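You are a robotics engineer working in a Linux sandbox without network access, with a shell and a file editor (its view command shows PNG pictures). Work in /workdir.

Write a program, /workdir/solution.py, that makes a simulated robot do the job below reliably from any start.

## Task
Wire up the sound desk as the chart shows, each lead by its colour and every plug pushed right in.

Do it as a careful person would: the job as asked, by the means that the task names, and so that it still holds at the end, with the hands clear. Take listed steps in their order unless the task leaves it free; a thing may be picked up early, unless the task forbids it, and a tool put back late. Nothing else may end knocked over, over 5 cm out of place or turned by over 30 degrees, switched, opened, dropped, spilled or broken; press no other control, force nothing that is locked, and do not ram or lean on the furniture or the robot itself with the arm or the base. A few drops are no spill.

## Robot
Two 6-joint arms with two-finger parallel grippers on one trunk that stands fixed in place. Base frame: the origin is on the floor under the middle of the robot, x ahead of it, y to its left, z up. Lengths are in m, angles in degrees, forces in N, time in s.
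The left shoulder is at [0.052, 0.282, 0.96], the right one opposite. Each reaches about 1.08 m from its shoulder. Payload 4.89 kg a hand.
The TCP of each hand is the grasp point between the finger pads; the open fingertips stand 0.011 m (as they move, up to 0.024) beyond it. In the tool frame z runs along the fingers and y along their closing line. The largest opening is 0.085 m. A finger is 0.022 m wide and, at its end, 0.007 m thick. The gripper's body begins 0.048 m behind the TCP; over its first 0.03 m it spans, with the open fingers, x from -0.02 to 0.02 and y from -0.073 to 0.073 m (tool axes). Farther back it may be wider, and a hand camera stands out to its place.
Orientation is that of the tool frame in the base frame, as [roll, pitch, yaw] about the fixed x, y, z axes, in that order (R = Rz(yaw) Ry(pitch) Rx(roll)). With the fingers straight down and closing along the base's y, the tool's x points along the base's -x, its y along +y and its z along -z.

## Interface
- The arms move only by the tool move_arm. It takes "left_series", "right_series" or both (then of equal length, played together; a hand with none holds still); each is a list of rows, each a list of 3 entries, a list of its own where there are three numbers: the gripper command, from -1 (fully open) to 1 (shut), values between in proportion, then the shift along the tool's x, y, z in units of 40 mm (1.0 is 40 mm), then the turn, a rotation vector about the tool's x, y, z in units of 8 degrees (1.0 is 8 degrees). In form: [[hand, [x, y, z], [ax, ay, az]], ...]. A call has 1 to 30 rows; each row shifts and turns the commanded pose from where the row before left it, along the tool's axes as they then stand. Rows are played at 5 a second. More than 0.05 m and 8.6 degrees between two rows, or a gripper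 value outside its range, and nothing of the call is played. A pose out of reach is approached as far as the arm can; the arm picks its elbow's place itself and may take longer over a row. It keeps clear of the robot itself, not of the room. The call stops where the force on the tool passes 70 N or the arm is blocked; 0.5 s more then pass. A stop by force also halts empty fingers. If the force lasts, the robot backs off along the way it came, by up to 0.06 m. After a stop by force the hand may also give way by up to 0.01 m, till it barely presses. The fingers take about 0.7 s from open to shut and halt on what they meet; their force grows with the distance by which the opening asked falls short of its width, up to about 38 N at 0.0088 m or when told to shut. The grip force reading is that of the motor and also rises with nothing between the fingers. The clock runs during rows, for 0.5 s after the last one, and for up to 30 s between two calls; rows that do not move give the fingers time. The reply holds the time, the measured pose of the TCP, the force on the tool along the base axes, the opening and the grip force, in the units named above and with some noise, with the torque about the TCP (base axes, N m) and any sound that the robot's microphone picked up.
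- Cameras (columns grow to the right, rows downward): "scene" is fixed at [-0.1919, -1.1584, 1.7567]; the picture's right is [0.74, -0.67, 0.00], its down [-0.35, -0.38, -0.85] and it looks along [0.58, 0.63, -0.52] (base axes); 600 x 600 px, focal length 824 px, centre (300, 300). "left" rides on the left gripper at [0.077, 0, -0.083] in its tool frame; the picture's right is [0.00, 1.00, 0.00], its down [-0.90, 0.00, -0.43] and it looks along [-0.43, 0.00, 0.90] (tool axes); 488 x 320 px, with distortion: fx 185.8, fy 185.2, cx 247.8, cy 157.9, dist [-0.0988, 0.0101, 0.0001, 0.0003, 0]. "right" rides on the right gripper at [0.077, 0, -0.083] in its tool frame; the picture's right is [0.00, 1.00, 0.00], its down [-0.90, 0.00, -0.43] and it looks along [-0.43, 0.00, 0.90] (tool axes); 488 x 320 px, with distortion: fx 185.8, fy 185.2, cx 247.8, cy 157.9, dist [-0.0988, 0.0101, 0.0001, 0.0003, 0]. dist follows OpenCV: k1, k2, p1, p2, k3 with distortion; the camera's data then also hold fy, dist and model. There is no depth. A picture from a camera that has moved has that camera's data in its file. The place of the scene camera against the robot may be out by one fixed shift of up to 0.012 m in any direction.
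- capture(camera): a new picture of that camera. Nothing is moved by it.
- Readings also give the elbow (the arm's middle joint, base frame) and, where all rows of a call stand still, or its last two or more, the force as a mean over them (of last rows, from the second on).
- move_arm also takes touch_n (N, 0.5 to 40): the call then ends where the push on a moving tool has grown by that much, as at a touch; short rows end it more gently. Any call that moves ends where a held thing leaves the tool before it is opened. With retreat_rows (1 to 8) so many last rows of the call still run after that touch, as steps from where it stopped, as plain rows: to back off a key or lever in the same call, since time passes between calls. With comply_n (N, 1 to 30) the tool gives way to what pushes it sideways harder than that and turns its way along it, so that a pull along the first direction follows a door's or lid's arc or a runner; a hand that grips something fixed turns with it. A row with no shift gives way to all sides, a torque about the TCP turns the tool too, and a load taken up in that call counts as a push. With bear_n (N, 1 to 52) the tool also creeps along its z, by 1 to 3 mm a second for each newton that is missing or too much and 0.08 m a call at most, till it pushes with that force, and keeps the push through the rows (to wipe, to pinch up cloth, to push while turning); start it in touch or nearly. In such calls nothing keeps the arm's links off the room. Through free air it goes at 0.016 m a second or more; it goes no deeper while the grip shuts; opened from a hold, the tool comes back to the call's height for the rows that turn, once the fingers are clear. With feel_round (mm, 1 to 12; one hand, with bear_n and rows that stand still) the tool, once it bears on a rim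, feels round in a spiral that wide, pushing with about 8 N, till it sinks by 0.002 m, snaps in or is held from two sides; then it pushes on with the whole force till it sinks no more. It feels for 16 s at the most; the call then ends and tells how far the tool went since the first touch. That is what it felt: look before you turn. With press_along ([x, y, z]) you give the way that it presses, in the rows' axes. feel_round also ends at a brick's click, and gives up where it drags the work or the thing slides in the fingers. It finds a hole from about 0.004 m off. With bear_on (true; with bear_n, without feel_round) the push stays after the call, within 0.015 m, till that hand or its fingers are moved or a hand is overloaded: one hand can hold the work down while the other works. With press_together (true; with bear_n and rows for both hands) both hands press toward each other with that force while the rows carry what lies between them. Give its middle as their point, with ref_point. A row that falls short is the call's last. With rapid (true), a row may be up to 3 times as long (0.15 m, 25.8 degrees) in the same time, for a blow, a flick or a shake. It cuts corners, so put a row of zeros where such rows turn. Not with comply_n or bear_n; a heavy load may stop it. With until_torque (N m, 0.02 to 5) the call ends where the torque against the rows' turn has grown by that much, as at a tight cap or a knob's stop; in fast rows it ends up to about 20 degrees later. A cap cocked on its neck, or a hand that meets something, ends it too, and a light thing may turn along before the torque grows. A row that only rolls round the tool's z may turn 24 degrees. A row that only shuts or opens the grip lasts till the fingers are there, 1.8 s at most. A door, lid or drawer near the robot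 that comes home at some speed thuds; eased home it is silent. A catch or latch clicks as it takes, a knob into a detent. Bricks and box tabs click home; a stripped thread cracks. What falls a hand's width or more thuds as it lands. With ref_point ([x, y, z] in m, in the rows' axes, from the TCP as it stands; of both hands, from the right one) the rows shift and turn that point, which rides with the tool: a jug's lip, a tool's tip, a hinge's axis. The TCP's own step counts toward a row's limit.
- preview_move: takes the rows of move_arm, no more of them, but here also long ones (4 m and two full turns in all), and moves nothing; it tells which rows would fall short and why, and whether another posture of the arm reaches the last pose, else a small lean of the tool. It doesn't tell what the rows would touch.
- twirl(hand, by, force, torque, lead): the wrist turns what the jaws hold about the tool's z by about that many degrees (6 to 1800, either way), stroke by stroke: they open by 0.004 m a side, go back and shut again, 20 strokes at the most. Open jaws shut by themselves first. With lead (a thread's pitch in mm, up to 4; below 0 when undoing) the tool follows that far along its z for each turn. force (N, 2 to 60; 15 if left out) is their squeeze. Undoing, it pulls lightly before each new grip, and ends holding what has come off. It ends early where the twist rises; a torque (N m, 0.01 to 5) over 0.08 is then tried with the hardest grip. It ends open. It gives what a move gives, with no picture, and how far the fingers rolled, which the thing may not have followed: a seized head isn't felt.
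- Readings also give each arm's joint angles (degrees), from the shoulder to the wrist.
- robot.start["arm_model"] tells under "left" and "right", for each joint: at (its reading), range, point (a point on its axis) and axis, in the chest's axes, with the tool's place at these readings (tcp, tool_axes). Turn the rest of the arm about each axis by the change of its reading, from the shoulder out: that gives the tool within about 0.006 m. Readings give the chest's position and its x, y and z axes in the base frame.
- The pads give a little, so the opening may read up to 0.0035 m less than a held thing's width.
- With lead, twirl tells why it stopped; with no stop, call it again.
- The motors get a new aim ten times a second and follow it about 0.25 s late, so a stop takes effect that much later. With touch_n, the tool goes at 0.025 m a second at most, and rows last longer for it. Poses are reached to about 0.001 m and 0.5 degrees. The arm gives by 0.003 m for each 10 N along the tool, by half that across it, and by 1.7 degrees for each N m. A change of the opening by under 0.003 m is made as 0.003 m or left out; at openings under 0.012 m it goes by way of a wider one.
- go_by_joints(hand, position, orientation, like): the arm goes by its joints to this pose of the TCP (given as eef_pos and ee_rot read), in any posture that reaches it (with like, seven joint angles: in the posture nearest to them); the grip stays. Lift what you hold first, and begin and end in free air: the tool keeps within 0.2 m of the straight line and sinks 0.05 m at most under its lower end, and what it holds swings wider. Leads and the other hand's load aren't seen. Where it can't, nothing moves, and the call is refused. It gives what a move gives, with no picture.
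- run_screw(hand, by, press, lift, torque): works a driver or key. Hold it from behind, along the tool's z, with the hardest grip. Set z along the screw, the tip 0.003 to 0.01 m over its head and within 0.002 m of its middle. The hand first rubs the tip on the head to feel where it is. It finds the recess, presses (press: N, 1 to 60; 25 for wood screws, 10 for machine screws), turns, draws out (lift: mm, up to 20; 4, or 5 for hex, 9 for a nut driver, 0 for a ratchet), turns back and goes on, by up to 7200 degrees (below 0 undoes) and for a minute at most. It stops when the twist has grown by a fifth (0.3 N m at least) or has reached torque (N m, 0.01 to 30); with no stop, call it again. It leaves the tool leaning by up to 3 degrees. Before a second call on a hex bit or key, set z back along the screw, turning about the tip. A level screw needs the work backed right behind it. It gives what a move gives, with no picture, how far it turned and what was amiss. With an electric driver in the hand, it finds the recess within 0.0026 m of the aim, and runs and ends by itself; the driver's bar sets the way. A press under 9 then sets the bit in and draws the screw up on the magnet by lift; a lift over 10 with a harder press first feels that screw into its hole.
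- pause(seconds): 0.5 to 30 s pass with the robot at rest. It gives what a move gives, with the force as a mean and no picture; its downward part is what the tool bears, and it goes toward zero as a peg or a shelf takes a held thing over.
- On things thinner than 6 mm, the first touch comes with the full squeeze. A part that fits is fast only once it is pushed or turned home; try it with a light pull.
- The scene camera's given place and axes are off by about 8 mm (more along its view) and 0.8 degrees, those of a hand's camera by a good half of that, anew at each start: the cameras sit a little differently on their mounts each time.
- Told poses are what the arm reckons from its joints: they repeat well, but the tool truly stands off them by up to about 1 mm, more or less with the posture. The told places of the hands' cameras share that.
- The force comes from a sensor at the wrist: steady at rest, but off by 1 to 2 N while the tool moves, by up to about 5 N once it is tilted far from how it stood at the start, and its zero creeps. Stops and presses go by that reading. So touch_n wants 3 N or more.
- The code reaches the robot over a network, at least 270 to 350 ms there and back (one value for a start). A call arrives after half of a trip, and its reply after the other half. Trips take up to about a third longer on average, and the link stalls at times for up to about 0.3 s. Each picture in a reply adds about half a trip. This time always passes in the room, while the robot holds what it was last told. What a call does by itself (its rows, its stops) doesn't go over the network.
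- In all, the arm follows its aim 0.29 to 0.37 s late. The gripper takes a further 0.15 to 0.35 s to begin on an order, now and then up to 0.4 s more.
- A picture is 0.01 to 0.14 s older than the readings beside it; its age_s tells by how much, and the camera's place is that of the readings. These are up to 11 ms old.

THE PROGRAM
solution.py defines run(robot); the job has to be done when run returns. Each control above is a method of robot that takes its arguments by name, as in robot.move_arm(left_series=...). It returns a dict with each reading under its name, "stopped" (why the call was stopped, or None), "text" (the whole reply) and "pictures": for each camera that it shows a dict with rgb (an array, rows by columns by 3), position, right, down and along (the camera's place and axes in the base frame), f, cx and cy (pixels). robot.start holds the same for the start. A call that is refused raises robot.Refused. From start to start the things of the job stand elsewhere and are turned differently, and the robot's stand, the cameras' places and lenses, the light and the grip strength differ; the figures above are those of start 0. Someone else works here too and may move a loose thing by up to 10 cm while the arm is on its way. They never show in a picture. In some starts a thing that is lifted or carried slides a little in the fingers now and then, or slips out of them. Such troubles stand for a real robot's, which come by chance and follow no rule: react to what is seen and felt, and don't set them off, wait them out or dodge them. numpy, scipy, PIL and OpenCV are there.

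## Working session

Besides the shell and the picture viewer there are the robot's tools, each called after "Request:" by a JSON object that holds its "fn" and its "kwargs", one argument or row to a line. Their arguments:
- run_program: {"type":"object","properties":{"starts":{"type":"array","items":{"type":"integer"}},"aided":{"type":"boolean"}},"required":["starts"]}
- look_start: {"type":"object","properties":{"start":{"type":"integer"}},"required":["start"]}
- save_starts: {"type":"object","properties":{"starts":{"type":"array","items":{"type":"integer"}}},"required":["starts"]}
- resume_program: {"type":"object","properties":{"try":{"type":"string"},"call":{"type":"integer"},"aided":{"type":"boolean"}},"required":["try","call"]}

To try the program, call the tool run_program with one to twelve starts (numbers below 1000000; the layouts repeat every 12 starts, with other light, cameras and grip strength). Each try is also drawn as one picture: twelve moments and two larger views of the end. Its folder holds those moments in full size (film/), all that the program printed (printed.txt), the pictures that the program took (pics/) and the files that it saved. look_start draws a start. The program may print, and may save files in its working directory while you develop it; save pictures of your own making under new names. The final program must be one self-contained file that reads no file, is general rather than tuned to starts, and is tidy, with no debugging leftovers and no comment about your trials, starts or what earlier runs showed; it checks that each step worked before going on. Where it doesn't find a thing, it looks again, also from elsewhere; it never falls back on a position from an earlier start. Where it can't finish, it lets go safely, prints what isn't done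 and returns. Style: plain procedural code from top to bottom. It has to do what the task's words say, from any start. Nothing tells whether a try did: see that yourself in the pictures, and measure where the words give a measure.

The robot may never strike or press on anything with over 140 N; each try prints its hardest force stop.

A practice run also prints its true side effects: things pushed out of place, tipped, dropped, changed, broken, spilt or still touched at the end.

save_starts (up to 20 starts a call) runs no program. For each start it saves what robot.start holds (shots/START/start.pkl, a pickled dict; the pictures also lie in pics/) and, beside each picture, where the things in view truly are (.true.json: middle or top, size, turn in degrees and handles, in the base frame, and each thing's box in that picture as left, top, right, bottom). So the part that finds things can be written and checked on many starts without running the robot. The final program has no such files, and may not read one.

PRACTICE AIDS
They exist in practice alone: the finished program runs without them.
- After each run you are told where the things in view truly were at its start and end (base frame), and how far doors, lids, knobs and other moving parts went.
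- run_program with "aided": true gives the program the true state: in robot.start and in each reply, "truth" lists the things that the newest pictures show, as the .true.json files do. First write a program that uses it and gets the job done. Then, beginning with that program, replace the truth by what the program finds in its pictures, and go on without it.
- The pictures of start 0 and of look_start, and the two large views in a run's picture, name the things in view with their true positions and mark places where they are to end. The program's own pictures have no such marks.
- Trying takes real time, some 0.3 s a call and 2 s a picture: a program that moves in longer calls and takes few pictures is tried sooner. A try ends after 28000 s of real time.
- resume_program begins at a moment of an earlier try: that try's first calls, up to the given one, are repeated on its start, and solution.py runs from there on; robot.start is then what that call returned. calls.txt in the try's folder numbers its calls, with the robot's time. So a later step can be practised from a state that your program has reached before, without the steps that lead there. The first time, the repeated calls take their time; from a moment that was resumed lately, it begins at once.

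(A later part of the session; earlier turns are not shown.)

View /workdir/v/z1.png

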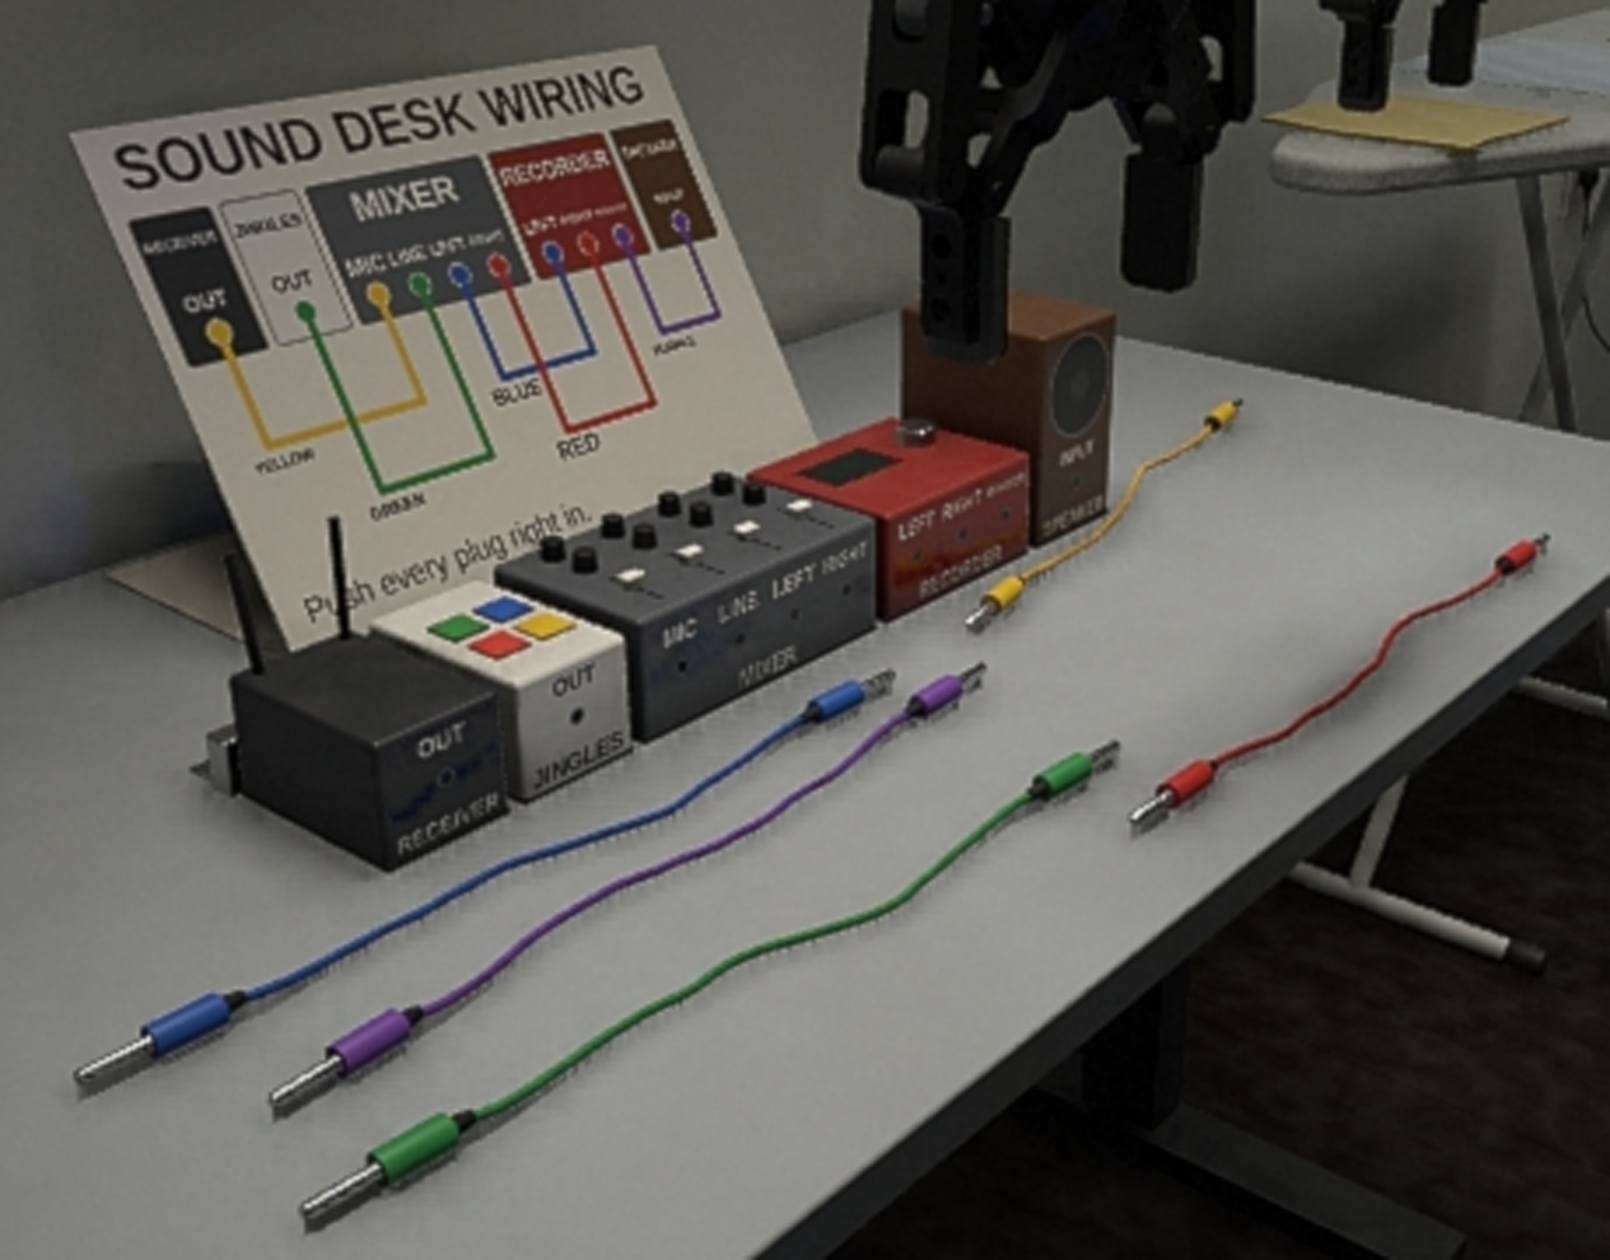

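View /workdir/v/z3.png

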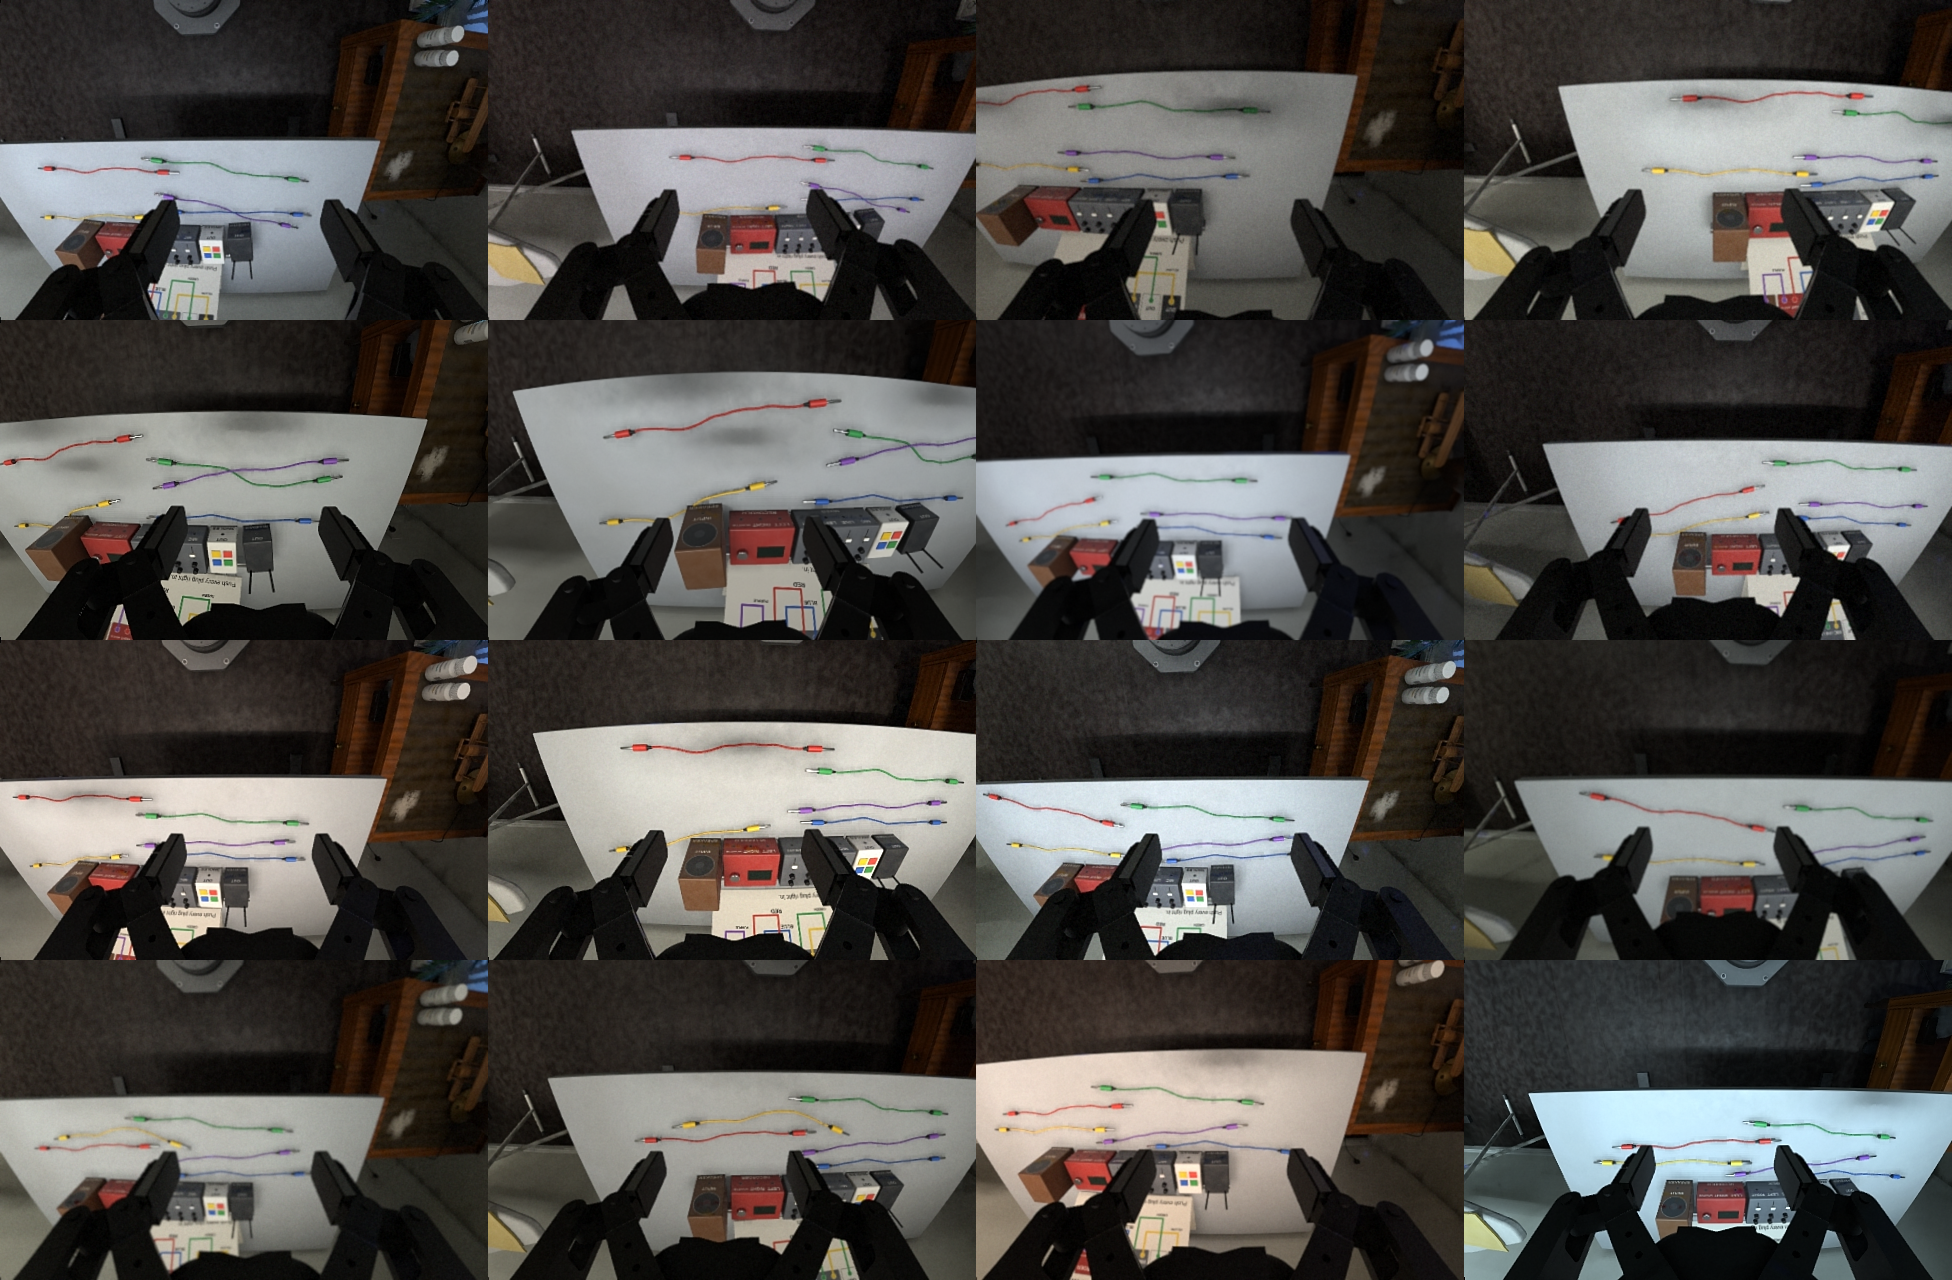

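```bash
cd /workdir; cat > solution.py <<'EOF'
import numpy as np, time, pickle
from scipy.spatial.transform import Rotation as Rot

def frame(yaw, tilt):
    return (Rot.from_euler('z', yaw, degrees=True) * Rot.from_euler('y', 180 - tilt, degrees=True)).as_matrix()

def pose(st, hand):
    return np.array(st[hand + '_eef_pos']), Rot.from_euler('xyz', st[hand + '_ee_rot'], degrees=True).as_matrix()

def rows_to(p0, R0, p1, R1, g, step=0.04, ang=8):
    rv = Rot.from_matrix(R0.T @ R1).as_rotvec()
    n = max(1, int(np.ceil(max(np.linalg.norm(p1 - p0) / step, np.degrees(np.linalg.norm(rv)) / ang))))
    rows = []
    for i in range(n):
        R = R0 @ Rot.from_rotvec(rv * i / n).as_matrix()
        rows.append([g, list(R.T @ (p1 - p0) / n / 0.04), list(np.degrees(rv) / n / 8)])
    return rows

def run(robot):
    st = robot.start
    def go(hand, p, R, g=-1, **kw):
        nonlocal st
        p0, R0 = pose(st, hand)
        rows = rows_to(p0, R0, np.array(p), R, g) + [[g, [0,0,0],[0,0,0]]]
        t=time.time()
        st = robot.move_arm(**{hand + '_series': rows}, **kw)
        p1, R1 = pose(st, hand)
        print(hand, p, 'err', np.round((p1 - p) * 1000, 1), np.round(np.degrees(Rot.from_matrix(R1 @ R.T).as_rotvec()), 2), st['stopped'], list(st['pictures']), st['clock'], round(time.time()-t,1))
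    go('left', [0.70, 0.15, 0.95], frame(0, 20))
    print(st['text']); print(st.keys()); print(st.get('truth'))
    r = robot.capture(camera='left'); print(r['text'], r.keys())
    go('left', [0.78, 0.2, 0.83], frame(0, 30)); robot.capture(camera='left')
    go('left', [0.82, 0.2, 0.80], frame(0, 30)); robot.capture(camera='left')
    go('left', [0.82, 0.1, 0.80], frame(0, 30)); robot.capture(camera='left')
    go('left', [0.82, 0.0, 0.80], frame(0, 30)); robot.capture(camera='left')
    robot.capture(camera='scene')
    go('left', [0.85, 0.0, 0.95], frame(0, 45)); robot.capture(camera='left')
    go('left', [0.6, 0.35, 1.0], frame(0, 0))
    go('right', [0.70, -0.15, 0.95], frame(0, 20)); robot.capture(camera='right')
    go('right', [0.82, -0.1, 0.80], frame(0, 30)); robot.capture(camera='right')
    go('right', [0.82, -0.2, 0.80], frame(0, 30)); robot.capture(camera='right')
    go('right', [0.82, -0.3, 0.80], frame(0, 30)); r=robot.capture(camera='right')
    print(r.get('truth'))
    r=robot.preview_move(right_series=[[-1,[0,15,0],[0,0,0]]]); print(r)
    go('right', [0.7, -0.3, 0.95], frame(0, 0))
EOF
```

```text
(no output)
```

Request:
{"fn": "run_program", "kwargs": {
  "starts": [4],
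  "aided": true
}}

```text
start 4: the program ran to its end; ended at 33 s after 24 calls; force stops 0; side effects: none; picture: runs/002_start4/film.png
truly, at the start (base frame, m): yellow lead middle [0.866, -0.37, 0.743]; yellow plug middle [0.828, -0.18, 0.747], turned 12.0 degrees; yellow plug middle [0.903, -0.559, 0.747], turned -169.0 degrees; green lead middle [0.691, 0.147, 0.743]; green plug middle [0.702, 0.339, 0.747], turned 0.0 degrees; green plug middle [0.681, -0.046, 0.747], turned 136.0 degrees; blue lead middle [0.82, 0.155, 0.743]; blue plug middle [0.828, 0.348, 0.747], turned 178.0 degrees; blue plug middle [0.815, -0.037, 0.747], turned -1.0 degrees; red lead middle [0.63, -0.25, 0.743]; red plug middle [0.632, -0.057, 0.747], turned 0.0 degrees; red plug middle [0.626, -0.443, 0.747], turned 179.0 degrees; purple lead middle [0.773, 0.118, 0.743]; purple plug middle [0.764, 0.311, 0.747], turned 3.0 degrees; purple plug middle [0.781, -0.075, 0.747], turned -178.0 degrees; studio speaker middle [0.92, -0.313, 0.808], turned -90.0 degrees
truly, at the end (base frame, m): yellow lead middle [0.866, -0.37, 0.743]; yellow plug middle [0.828, -0.18, 0.747], turned 12.0 degrees; yellow plug middle [0.903, -0.559, 0.747], turned -169.0 degrees; green lead middle [0.691, 0.147, 0.743]; green plug middle [0.702, 0.339, 0.747], turned 0.0 degrees; green plug middle [0.681, -0.046, 0.747], turned 136.0 degrees; blue lead middle [0.82, 0.155, 0.743]; blue plug middle [0.828, 0.348, 0.747], turned 178.0 degrees; blue plug middle [0.815, -0.037, 0.747], turned -1.0 degrees; red lead middle [0.63, -0.25, 0.743]; red plug middle [0.632, -0.057, 0.747], turned 0.0 degrees; red plug middle [0.626, -0.443, 0.747], turned 179.0 degrees; purple lead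 middle [0.773, 0.118, 0.743]; purple plug middle [0.764, 0.311, 0.747], turned 3.0 degrees; purple plug middle [0.781, -0.075, 0.747], turned -178.0 degrees; studio speaker middle [0.92, -0.313, 0.808], turned -90.0 degrees
3], 'corners': [[0.835, -0.213, 0.747], [0.835, -0.213, 0.747], [0.896, -0.527, 0.747], [0.896, -0.527, 0.747]], 'top_z': 0.747}, {'name': 'yellow plug', 'centre': [0.828, -0.18, 0.747], 'size': [0.014, 0.014, 0.07], 'yaw': 12.0, 'tilt': 90, 'foot_top_z': [0.739, 0.755]}, {'name': 'yellow plug', 'centre': [0.903, -0.559, 0.747], 'size': [0.014, 0.014, 0.07], 'yaw': -169.0, 'tilt': 90, 'foot_top_z': [0.739, 0.755]}, {'name': 'green lead', 'centre': [0.691, 0.147, 0.743], 'corners': [[0.7, 0.306, 0.747], [0.682, -0.013, 0.747], [0.682, -0.013, 0.747], [0.7, 0.306, 0.747]], 'top_z': 0.747}, {'name': 'green plug', 'centre': [0.702, 0.339, 0.747], 'size': [0.014, 0.014, 0.07], 'yaw': 0.0, 'tilt': 90, 'foot_top_z': [0.74, 0.754]}, {'name': 'green plug', 'centre': [0.681, -0.046, 0.747], 'size': [0.014, 0.014, 0.07], 'yaw': 136.0, 'tilt': 90, 'foot_top_z': [0.74, 0.754]}, {'name': 'blue lead', 'centre': [0.82, 0.155, 0.743], 'corners': [[0.827, 0.315, 0.747], [0.816, -0.004, 0.747], [0.816, -0.004, 0.747], [0.827, 0.315, 0.747]], 'top_z': 0.747}, {'name': 'blue plug', 'centre': [0.828, 0.348, 0.747], 'size': [0.014, 0.014, 0.07], 'yaw': 178.0, 'tilt': 90, 'foot_top_z': [0.739, 0.755]}, {'name': 'blue plug', 'centre': [0.815, -0.037, 0.747], 'size': [0.014, 0.014, 0.07], 'yaw': -1.0, 'tilt': 90, 'foot_top_z': [0.739, 0.755]}, {'name': 'red lead', 'centre': [0.63, -0.25, 0.743], 'corners': [[0.632, -0.09, 0.747], [0.632, -0.09, 0.747], [0.627, -0.41, 0.747], [0.627, -0.41, 0.747]], 'top_z': 0.747}, {'name': 'red plug', 'centre': [0.632, -0.057, 0.747], 'size':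 [0.014, 0.014, 0.07], 'yaw': 0.0, 'tilt': 90, 'foot_top_z': [0.739, 0.755]}, {'name': 'red plug', 'centre': [0.626, -0.443, 0.747], 'size': [0.014, 0.014, 0.07], 'yaw': 179.0, 'tilt': 90, 'foot_top_z': [0.739, 0.755]}, {'name': 'purple lead', 'centre': [0.773, 0.118, 0.743], 'corners': [[0.765, 0.278, 0.747], [0.765, 0.278, 0.747], [0.779, -0.042, 0.747], [0.779, -0.042, 0.747]], 'top_z': 0.747}, {'name': 'purple plug', 'centre': [0.764, 0.311, 0.747], 'size': [0.014, 0.014, 0.07], 'yaw': 3.0, 'tilt': 90, 'foot_top_z': [0.739, 0.755]}, {'name': 'purple plug', 'centre': [0.781, -0.075, 0.747], 'size': [0.014, 0.014, 0.07], 'yaw': -178.0, 'tilt': 90, 'foot_top_z': [0.739, 0.755]}, {'name': 'studio speaker', 'centre': [0.92, -0.313, 0.808], 'size': [0.08, 0.11, 0.135], 'yaw': -90.0, 'tilt': 0, 'foot_top_z': [0.74, 0.875]}], 'pictures': {}}
right [0.7, -0.3, 0.95] err [0.  0.4 0.6] [0.  0.  0.1] None [] 32.4 1.7
```

```bash
cd /workdir/runs/002_start4; ls . pics film; cut -c1-420 printed.txt | head -60; cut -c1-150 calls.txt | head -8
```

```text
.:
calls.txt
film
film.png
pics
printed.txt
solution.py

film:
00_0s.png
01_5s.png
02_5s.png
03_12s.png
04_13s.png
05_13s.png
06_19s.png
07_19s.png
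08_25s.png
09_30s.png
10_30s.png
11_33s.png

pics:
000_left.json
000_left.png
000_right.json
000_right.png
000_scene.json
000_scene.png
002_left.json
002_left.png
004_left.json
004_left.png
007_left.json
007_left.png
009_left.json
009_left.png
012_left.json
012_left.png
013_scene.json
013_scene.png
015_left.json
015_left.png
019_right.json
019_right.png
021_right.json
021_right.png
024_right.json
024_right.png
026_right.json
026_right.png
left [0.7, 0.15, 0.95] err [ 0.1  0.2 -0.3] [-0.09 -0.    0.07] None [] 2.3 1.4
clock: 2.3
left_eef_pos: [0.7001, 0.1502, 0.9497]
left_ee_rot: [-179.9, 20.0, -179.9]
left_contact_force: [0.6, 1.1, 0.2]
left_moment: [-0.19, 0.12, -0.05]
left_width: 0.0852
left_finger_force: 0.0
left_joint angles: [13.3, 24.3, 0.0, 96.9, 140.7, 94.4, 12.7]
left_elbow: [0.2289, 0.3729, 1.347]
right_eef_pos: [0.6354, -0.2358, 1.0548]
right_ee_rot: [180.0, 0.0, -180.0]
right_contact_force: [-0.2, 0.1, -0.5]
right_moment: [-0.01, -0.02, 0.01]
right_width: 0.0852
right_finger_force: 0.1
right_joint angles: [4.9, 14.2, 0.0, 86.8, 101.1, 90.0, 4.9]
right_elbow: [0.1639, -0.404, 1.372]
left joints allow a turn about the tool's z of: [180.0, -160.0]
chest position: [-0.0001, 0.0001, 0.9601]
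chest axes: [[1.0, -0.0001, 0.0], [0.0001, 1.0, 0.0], [0.0, 0.0, 1.0]]
dict_keys(['stopped', 'text', 'clock', 'left_eef_pos', 'left_ee_rot', 'left_contact_force', 'left_moment', 'left_width', 'left_finger_force', 'left_joint angles', 'left_elbow', 'right_eef_pos', 'right_ee_rot', 'right_contact_force', 'right_moment', 'right_width', 'right_finger_force', 'right_joint angles', 'right_elbow', "left joints allow a turn about the tool's z of", 'chest position', 'chest axes', 'truth', 'pictu
[{'name': 'yellow lead', 'centre': [0.866, -0.37, 0.743], 'corners': [[0.835, -0.213, 0.747], [0.835, -0.213, 0.747], [0.896, -0.527, 0.747], [0.896, -0.527, 0.747]], 'top_z': 0.747}, {'name': 'yellow plug', 'centre': [0.828, -0.18, 0.747], 'size': [0.014, 0.014, 0.07], 'yaw': 12.0, 'tilt': 90, 'foot_top_z': [0.739, 0.755]}, {'name': 'yellow plug', 'centre': [0.903, -0.559, 0.747], 'size': [0.014, 0.014, 0.07], 'yaw'
taken dict_keys(['stopped', 'text', 'taken', 'truth', 'pictures'])
left [0.78, 0.2, 0.83] err [-0.1  0.3  0.6] [-0.   0.1  0.2] None [] 5.0 1.2
left [0.82, 0.2, 0.8] err [ 0.1 -0.3 -0.4] [ 0.  -0.  -0.3] None [] 7.2 1.1
left [0.82, 0.1, 0.8] err [ 0.2 -0.3 -0.4] [-0.   0.1  0.2] None [] 9.7 1.1
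left [0.82, 0.0, 0.8] err [-0.3  0.6  0. ] [ 0.26 -0.1  -0.25] None [] 12.0 1.1
left [0.85, 0.0, 0.95] err [-0.2  0.2  0. ] [-0.21 -0.2  -0.01] None [] 15.2 1.2
left [0.6, 0.35, 1.0] err [-0.7 -0.4  1.7] [-0.   0.1  0.2] None [] 19.3 2.0
right [0.7, -0.15, 0.95] err [-0.2 -0.4 -0.3] [ 0.   0.2 -0.1] None [] 21.5 1.4
right [0.82, -0.1, 0.8] err [0.8 0.3 0.3] [-0.17 -0.1  -0.  ] None [] 24.2 1.4
right [0.82, -0.2, 0.8] err [-0.1  0.1 -0.2] [ 0.35 -0.    0.1 ] None [] 26.6 1.6
right [0.82, -0.3, 0.8] err [ 0.7 -0.1  0.4] [-0.09 -0.4   0.05] None [] 29.0 1.4
[{'name': 'yellow lead', 'centre': [0.866, -0.37, 0.743], 'corners': [[0.835, -0.213, 0.747], [0.835, -0.213, 0.747], [0.896, -0.527, 0.747], [0.896, -0.527, 0.747]], 'top_z': 0.747}, {'name': 'yellow plug', 'centre': [0.828, -0.18, 0.747], 'size': [0.014, 0.014, 0.07], 'yaw': 12.0, 'tilt': 90, 'foot_top_z': [0.739, 0.755]}, {'name': 'yellow plug', 'centre': [0.903, -0.559, 0.747], 'size': [0.014, 0.014, 0.07], 'yaw'
{'stopped': None, 'text': 'right hand would fall short: row 1 (row 1: joint 3 at its end (1 is at the shoulder); short by 0.061 m and 0.0 degrees; no clear posture reaches the last pose from here)', 'right hand would fall short': 'row 1 (row 1: joint 3 at its end (1 is at the shoulder); short by 0.061 m and 0.0 degrees; no clear posture reaches the last pose from here)', 'truth': [{'name': 'yellow lead', 'centre': [0
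right [0.7, -0.3, 0.95] err [0.  0.4 0.6] [0.  0.  0.1] None [] 32.4 1.7
1 2.3 s move_arm
2 2.7 s capture
3 5.0 s move_arm
4 5.4 s capture
5 7.2 s move_arm
6 7.6 s capture
7 9.7 s move_arm
8 10.0 s capture
```

```bash
cd /workdir; cat > mont.py <<'EOF'
import sys,cv2,numpy as np
# usage: mont.py out cols scale files...
out,cols,sc=sys.argv[1],int(sys.argv[2]),float(sys.argv[3])
ims=[]
for f in sys.argv[4:]:
    im=cv2.imread(f); im=cv2.resize(im,None,fx=sc,fy=sc,interpolation=cv2.INTER_CUBIC)
    cv2.putText(im,f.split('/')[-1][:-4],(3,14),0,0.5,(0,255,255),1); ims.append(im)
h=max(i.shape[0] for i in ims); w=max(i.shape[1] for i in ims)
ims=[cv2.copyMakeBorder(i,0,h-i.shape[0],0,w-i.shape[1],0) for i in ims]
while len(ims)%cols: ims.append(np.zeros_like(ims[0]))
cv2.imwrite(out,np.vstack([np.hstack(ims[i:i+cols]) for i in range(0,len(ims),cols)]))
EOF
cd runs/002_start4/pics; python3 /workdir/mont.py /workdir/v/a.png 2 1.8 002_left.png 007_left.png 012_left.png 015_left.png 021_right.png 026_right.png; python3 /workdir/mont.py /workdir/v/b.png 1 1.8 013_scene.png
```

```text
(no output)
```

View /workdir/v/a.png

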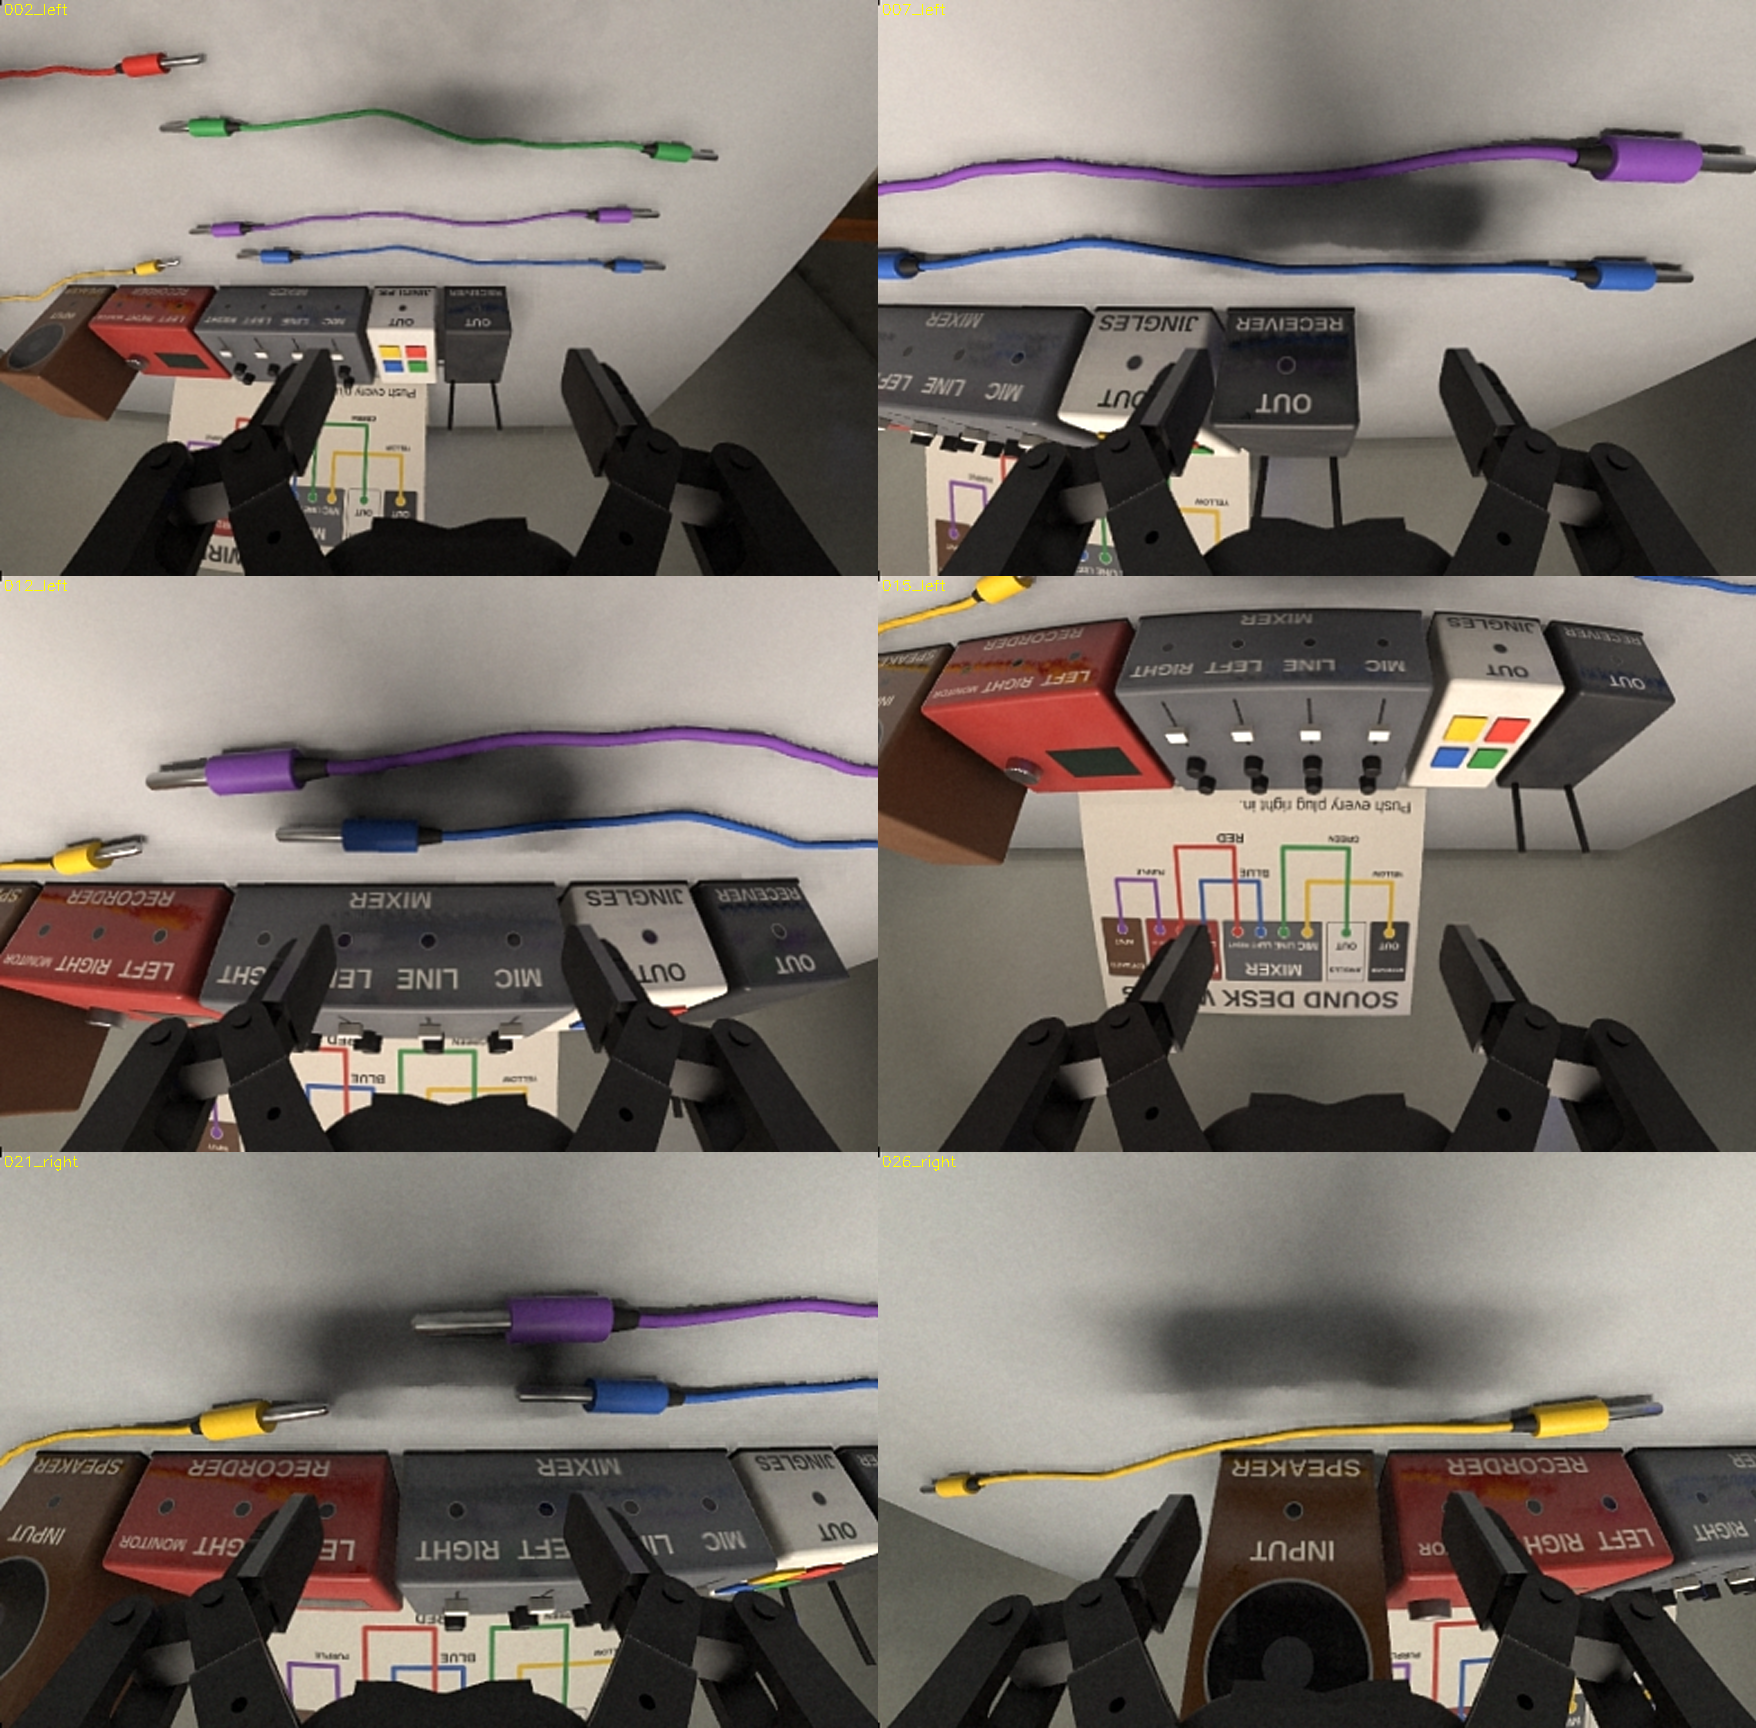

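View /workdir/v/b.png

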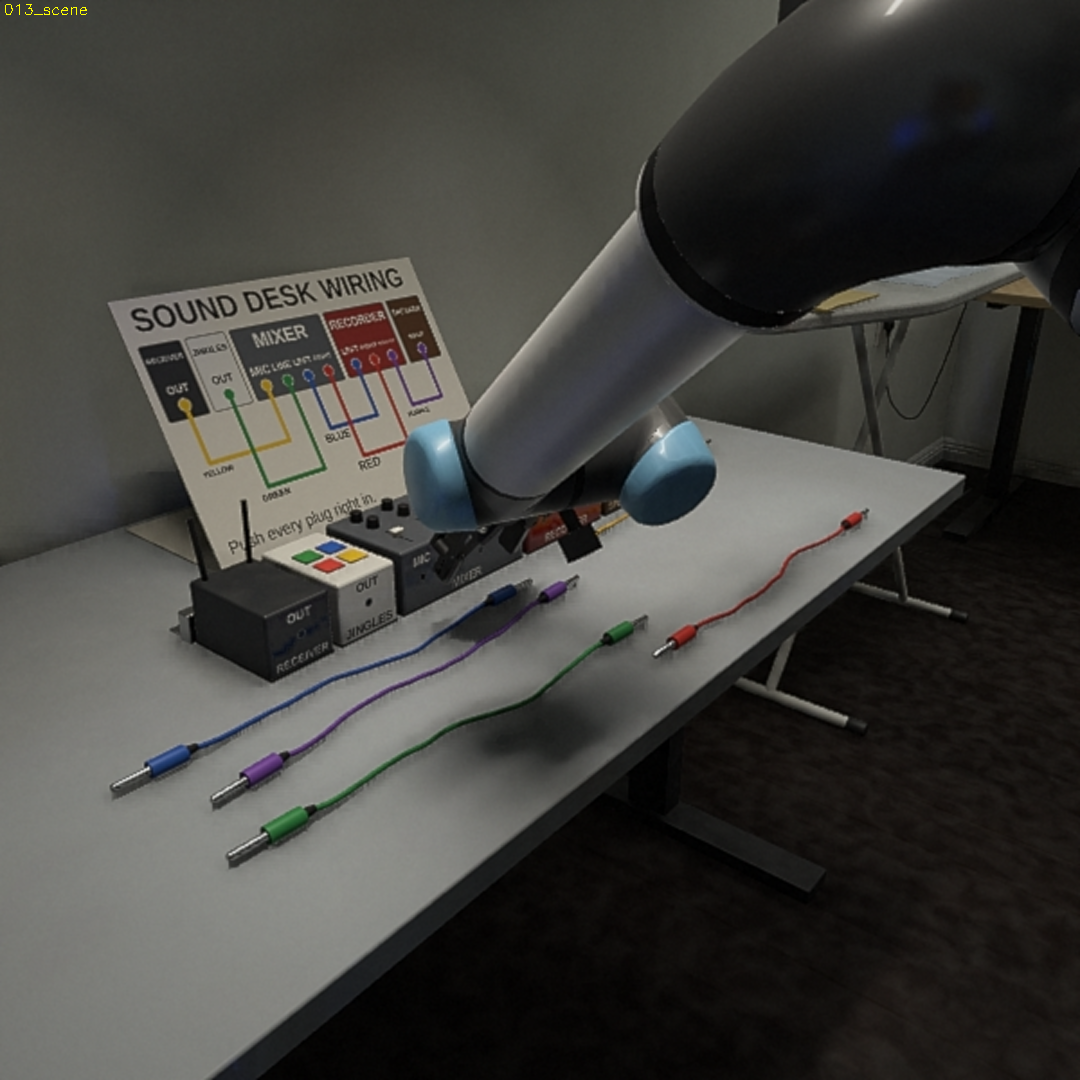

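```bash
cd /workdir
cat > kin.py <<'EOF'
import numpy as np, pickle
from scipy.spatial.transform import Rotation as Rot
def frame(yaw, tilt):
    return (Rot.from_euler('z', yaw, degrees=True) * Rot.from_euler('y', 180 - tilt, degrees=True)).as_matrix()
def ext(hand,p,R):
    s=1 if hand=='left' else -1
    base=np.array([0.06,0.42*s,0.96])
    W=p-0.242*R[:,2]-base
    r=np.hypot(W[0],W[1]); a=np.arctan2(W[1],W[0])+s*np.arcsin(0.134/r)
    fwd=np.array([np.cos(a),np.sin(a),0]); lat=np.array([-np.sin(a),np.cos(a),0])
    a5=np.cross(R[:,2],lat); a5/=np.linalg.norm(a5)
    P=W-0.1*a5
    return np.hypot(P@fwd,P[2])
if __name__=='__main__':
    s=pickle.load(open('shots/0/start.pkl','rb'))['arm_model']['left']
    P=np.array(s['point']);A=np.array(s['axis'])
    l=A[1]
    pl=lambda v:np.linalg.norm(v-(v@l)*l)
    print(pl(P[3]-P[1]),pl(P[4]-P[3]),(P[6]-P[0])@l,pl(P[6]-P[5]), s['tcp'][2]-P[5][2])
    print(ext('left',np.array([0.82,0,0.8]),frame(0,30)),np.sqrt(.425**2+.392**2+2*.425*.392*np.cos(np.radians(2))))
    for yaw,t in [(0,20),(0,25),(90,20),(-90,20),(180,20),(0,0)]:
        out=[]
        for x in [0.6,0.65,0.7,0.75,0.8,0.85,0.9,0.95]:
            ys=[y for y in np.arange(-0.5,0.5,0.005) if ext('left',np.array([x,y,0.78]),frame(yaw,t))<0.80]
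            out.append((x,round(float(min(ys)),2) if ys else None))
        print(yaw,t,out)
EOF
python3 kin.py
```

```text
0.4249494140276327 0.39200523191093445 -0.13397286999999997 0.14146960804349604 -0.24190000000000003
0.6645070388487135 0.8168757699691934
0 20 [(0.6, -0.36), (0.65, -0.33), (0.7, -0.29), (0.75, -0.25), (0.8, -0.2), (0.85, -0.14), (0.9, -0.07), (0.95, 0.02)]
0 25 [(0.6, -0.37), (0.65, -0.34), (0.7, -0.3), (0.75, -0.26), (0.8, -0.22), (0.85, -0.16), (0.9, -0.09), (0.95, -0.01)]
90 20 [(0.6, -0.22), (0.65, -0.18), (0.7, -0.13), (0.75, -0.08), (0.8, -0.02), (0.85, 0.06), (0.9, 0.16), (0.95, 0.33)]
-90 20 [(0.6, -0.39), (0.65, -0.35), (0.7, -0.3), (0.75, -0.25), (0.8, -0.18), (0.85, -0.11), (0.9, -0.0), (0.95, 0.16)]
180 20 [(0.6, -0.23), (0.65, -0.18), (0.7, -0.11), (0.75, -0.04), (0.8, 0.06), (0.85, 0.21), (0.9, None), (0.95, None)]
0 0 [(0.6, -0.3), (0.65, -0.26), (0.7, -0.22), (0.75, -0.16), (0.8, -0.1), (0.85, -0.02), (0.9, 0.08), (0.95, 0.25)]
```

```bash
cd /workdir; cat > vis.py <<'EOF'
import numpy as np, cv2, json, glob
from scipy.spatial.transform import Rotation as Rot
from scipy.optimize import least_squares
def load(f):
    p=json.load(open(f[:-4]+'.json')); p={k:(np.array(v) if isinstance(v,list) else v) for k,v in p.items()}
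    p['rgb']=cv2.imread(f)[:,:,::-1].copy(); return p
def mount(p,fix=np.zeros(6)):
    A=Rot.from_matrix(np.column_stack([p['right'],p['down'],p['along']])).as_matrix()
    K=np.array([[p['f'],0,p['cx']],[0,p.get('fy',p['f']),p['cy']],[0,0,1]])
    return dict(rgb=p['rgb'],o=p['position']+A@fix[:3],A=A@Rot.from_rotvec(fix[3:]).as_matrix(),K=K,dist=np.array(p.get('dist',np.zeros(5)),float))
def project(v,P):
    q=(np.asarray(P)-v['o'])@v['A']; z=np.maximum(q[...,2],1e-6)
    x,y=q[...,0]/z,q[...,1]/z; r2=x*x+y*y; k1,k2,p1,p2,k3=v['dist']
    r2c=np.minimum(r2,4)
    s=1+r2c*(k1+r2c*(k2+r2c*k3))
    u=x*s+2*p1*x*y+p2*(r2c+2*x*x); w=y*s+p1*(r2c+2*y*y)+2*p2*x*y
    K=v['K']; return np.stack([K[0,0]*u+K[0,2],K[1,1]*w+K[1,2]],-1)
def norm_pts(v,uv):
    n=cv2.undistortPointsIter(np.asarray(uv,float).reshape(-1,1,2),v['K'],v['dist'],None,None,(3,30,1e-8)).reshape(-1,2)
    return np.c_[n,np.ones(len(n))]
def rays(v,uv):
    d=norm_pts(v,uv)@v['A'].T; return d/np.linalg.norm(d,axis=1,keepdims=True)
def sample(v,P,img=None):
    uv=project(v,P).astype(np.float32)
    return cv2.remap(v['rgb'] if img is None else img,uv[...,0],uv[...,1],cv2.INTER_CUBIC)
def calib(pics,verbose=True):
    sift=cv2.SIFT_create(contrastThreshold=0.02); F=[]
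    for p in pics:
        v=mount(p); g=cv2.cvtColor(p['rgb'],cv2.COLOR_RGB2GRAY)
        g=cv2.resize(g,None,fx=2,fy=2,interpolation=cv2.INTER_CUBIC)
        k,d=sift.detectAndCompute(g,None)
        uv=(np.array([a.pt for a in k])-0.25+0.5)/2-0.5
        F.append((v,norm_pts(v,uv),d))
    I=[];J=[];A=[];B=[]
    bf=cv2.BFMatcher()
    for i in range(len(F)):
        for j in range(i):
            for m,n in bf.knnMatch(F[i][2],F[j][2],k=2):
                if m.distance<0.7*n.distance:
                    I.append(i);J.append(j);A.append(F[i][1][m.queryIdx]);B.append(F[j][1][m.trainIdx])
    I,J,A,B=map(np.array,(I,J,A,B))
    def geo(fix):
        V=[mount(p,fix) for p in pics]; O=np.array([v['o'] for v in V]); M=np.array([v['A'] for v in V])
        a=np.einsum('nij,nj->ni',M[I],A); b=np.einsum('nij,nj->ni',M[J],B); t=O[J]-O[I]
        e=np.einsum('ni,ni->n',np.cross(a,b),t)
        ga=np.einsum('nji,nj->ni',M[I],np.cross(b,t))[:,:2]; gb=np.einsum('nji,nj->ni',M[J],np.cross(t,a))[:,:2]
        n=np.cross(a,b); s=np.einsum('ni,ni->n',np.cross(t,b),n)/np.einsum('ni,ni->n',n,n)
        return 186*e/np.sqrt((ga**2).sum(1)+(gb**2).sum(1)),O[I]+a*s[:,None],s
    e,P,s=geo(np.zeros(6)); ok=(abs(e)<6)&(s>0.1)&(P[:,2]>0.72)&(P[:,0]<1.3)&(np.linalg.norm(A-B,axis=1)>0.02)
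    I,J,A,B=I[ok],J[ok],A[ok],B[ok]
    r=least_squares(lambda f:np.r_[geo(f)[0],0.3*f/np.r_[[0.004]*3,[0.008]*3]],np.zeros(6),loss='cauchy',f_scale=0.3,x_scale=0.001)
    e,P,s=geo(r.x)
    if verbose: print(len(e),'matches; med',np.median(abs(e)).round(3),'fix',(r.x[:3]*1000).round(2),np.degrees(r.x[3:]).round(3), 'sd',(np.sqrt(np.diag(np.linalg.inv(r.jac.T@r.jac)))*0.3*1000).round(2))
    return r.x,P[abs(e)<0.5]
EOF
cat > solution.py <<'EOF'
import numpy as np, time, pickle
from scipy.spatial.transform import Rotation as Rot

def frame(yaw, tilt, spin=0):
    return (Rot.from_euler('z', yaw, degrees=True) * Rot.from_euler('y', 180 - tilt, degrees=True)* Rot.from_euler('z', spin, degrees=True)).as_matrix()

def pose(st, hand):
    return np.array(st[hand + '_eef_pos']), Rot.from_euler('xyz', st[hand + '_ee_rot'], degrees=True).as_matrix()

def rows_to(p0, R0, p1, R1, g, step=0.04, ang=8):
    rv = Rot.from_matrix(R0.T @ R1).as_rotvec()
    n = max(1, int(np.ceil(max(np.linalg.norm(p1 - p0) / step, np.degrees(np.linalg.norm(rv)) / ang))))
    rows = []
    for i in range(n):
        R = R0 @ Rot.from_rotvec(rv * i / n).as_matrix()
        rows.append([g, list(R.T @ (p1 - p0) / n / 0.04), list(np.degrees(rv) / n / 8)])
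    return rows

def run(robot):
    st = robot.start
    log=[]
    def go(hand, p, R, g=-1, **kw):
        nonlocal st
        p0, R0 = pose(st, hand)
        rows = rows_to(p0, R0, np.array(p), R, g) + [[g, [0,0,0],[0,0,0]]]*2
        st = robot.move_arm(**{hand + '_series': rows}, **kw)
        if st['stopped']: print(st['stopped'])
        pic=robot.capture(camera=hand)['pictures'][hand]
        log.append((hand,{k:v for k,v in st.items() if k!='pictures'},pic))
    for hand,s in (('left',1),('right',-1)):
        go(hand,[0.74,0.15*s,0.95],frame(0,10))
        go(hand,[0.80,0.25*s,0.92],frame(-30*s,30))
        go(hand,[0.86,0.10*s,0.95],frame(0,45))
        go(hand,[0.84,0.05*s,0.96],frame(-10*s,35,40))
        go(hand,[0.84,0.15*s,0.96],frame(-10*s,35,-40))
        go(hand,[0.78,0.02*s,0.90],frame(20*s,30))
        go(hand,[0.78,0.05*s,0.83],frame(0,30))
        go(hand,[0.78,0.2*s,0.83],frame(0,30))
        go(hand,[0.70,0.3*s,0.9],frame(0,0),g=0.67)
        go(hand,[0.6,0.35*s,1.0],frame(0,0))
    pickle.dump(log,open('log.pkl','wb'))
EOF
```

```text
(no output)
```

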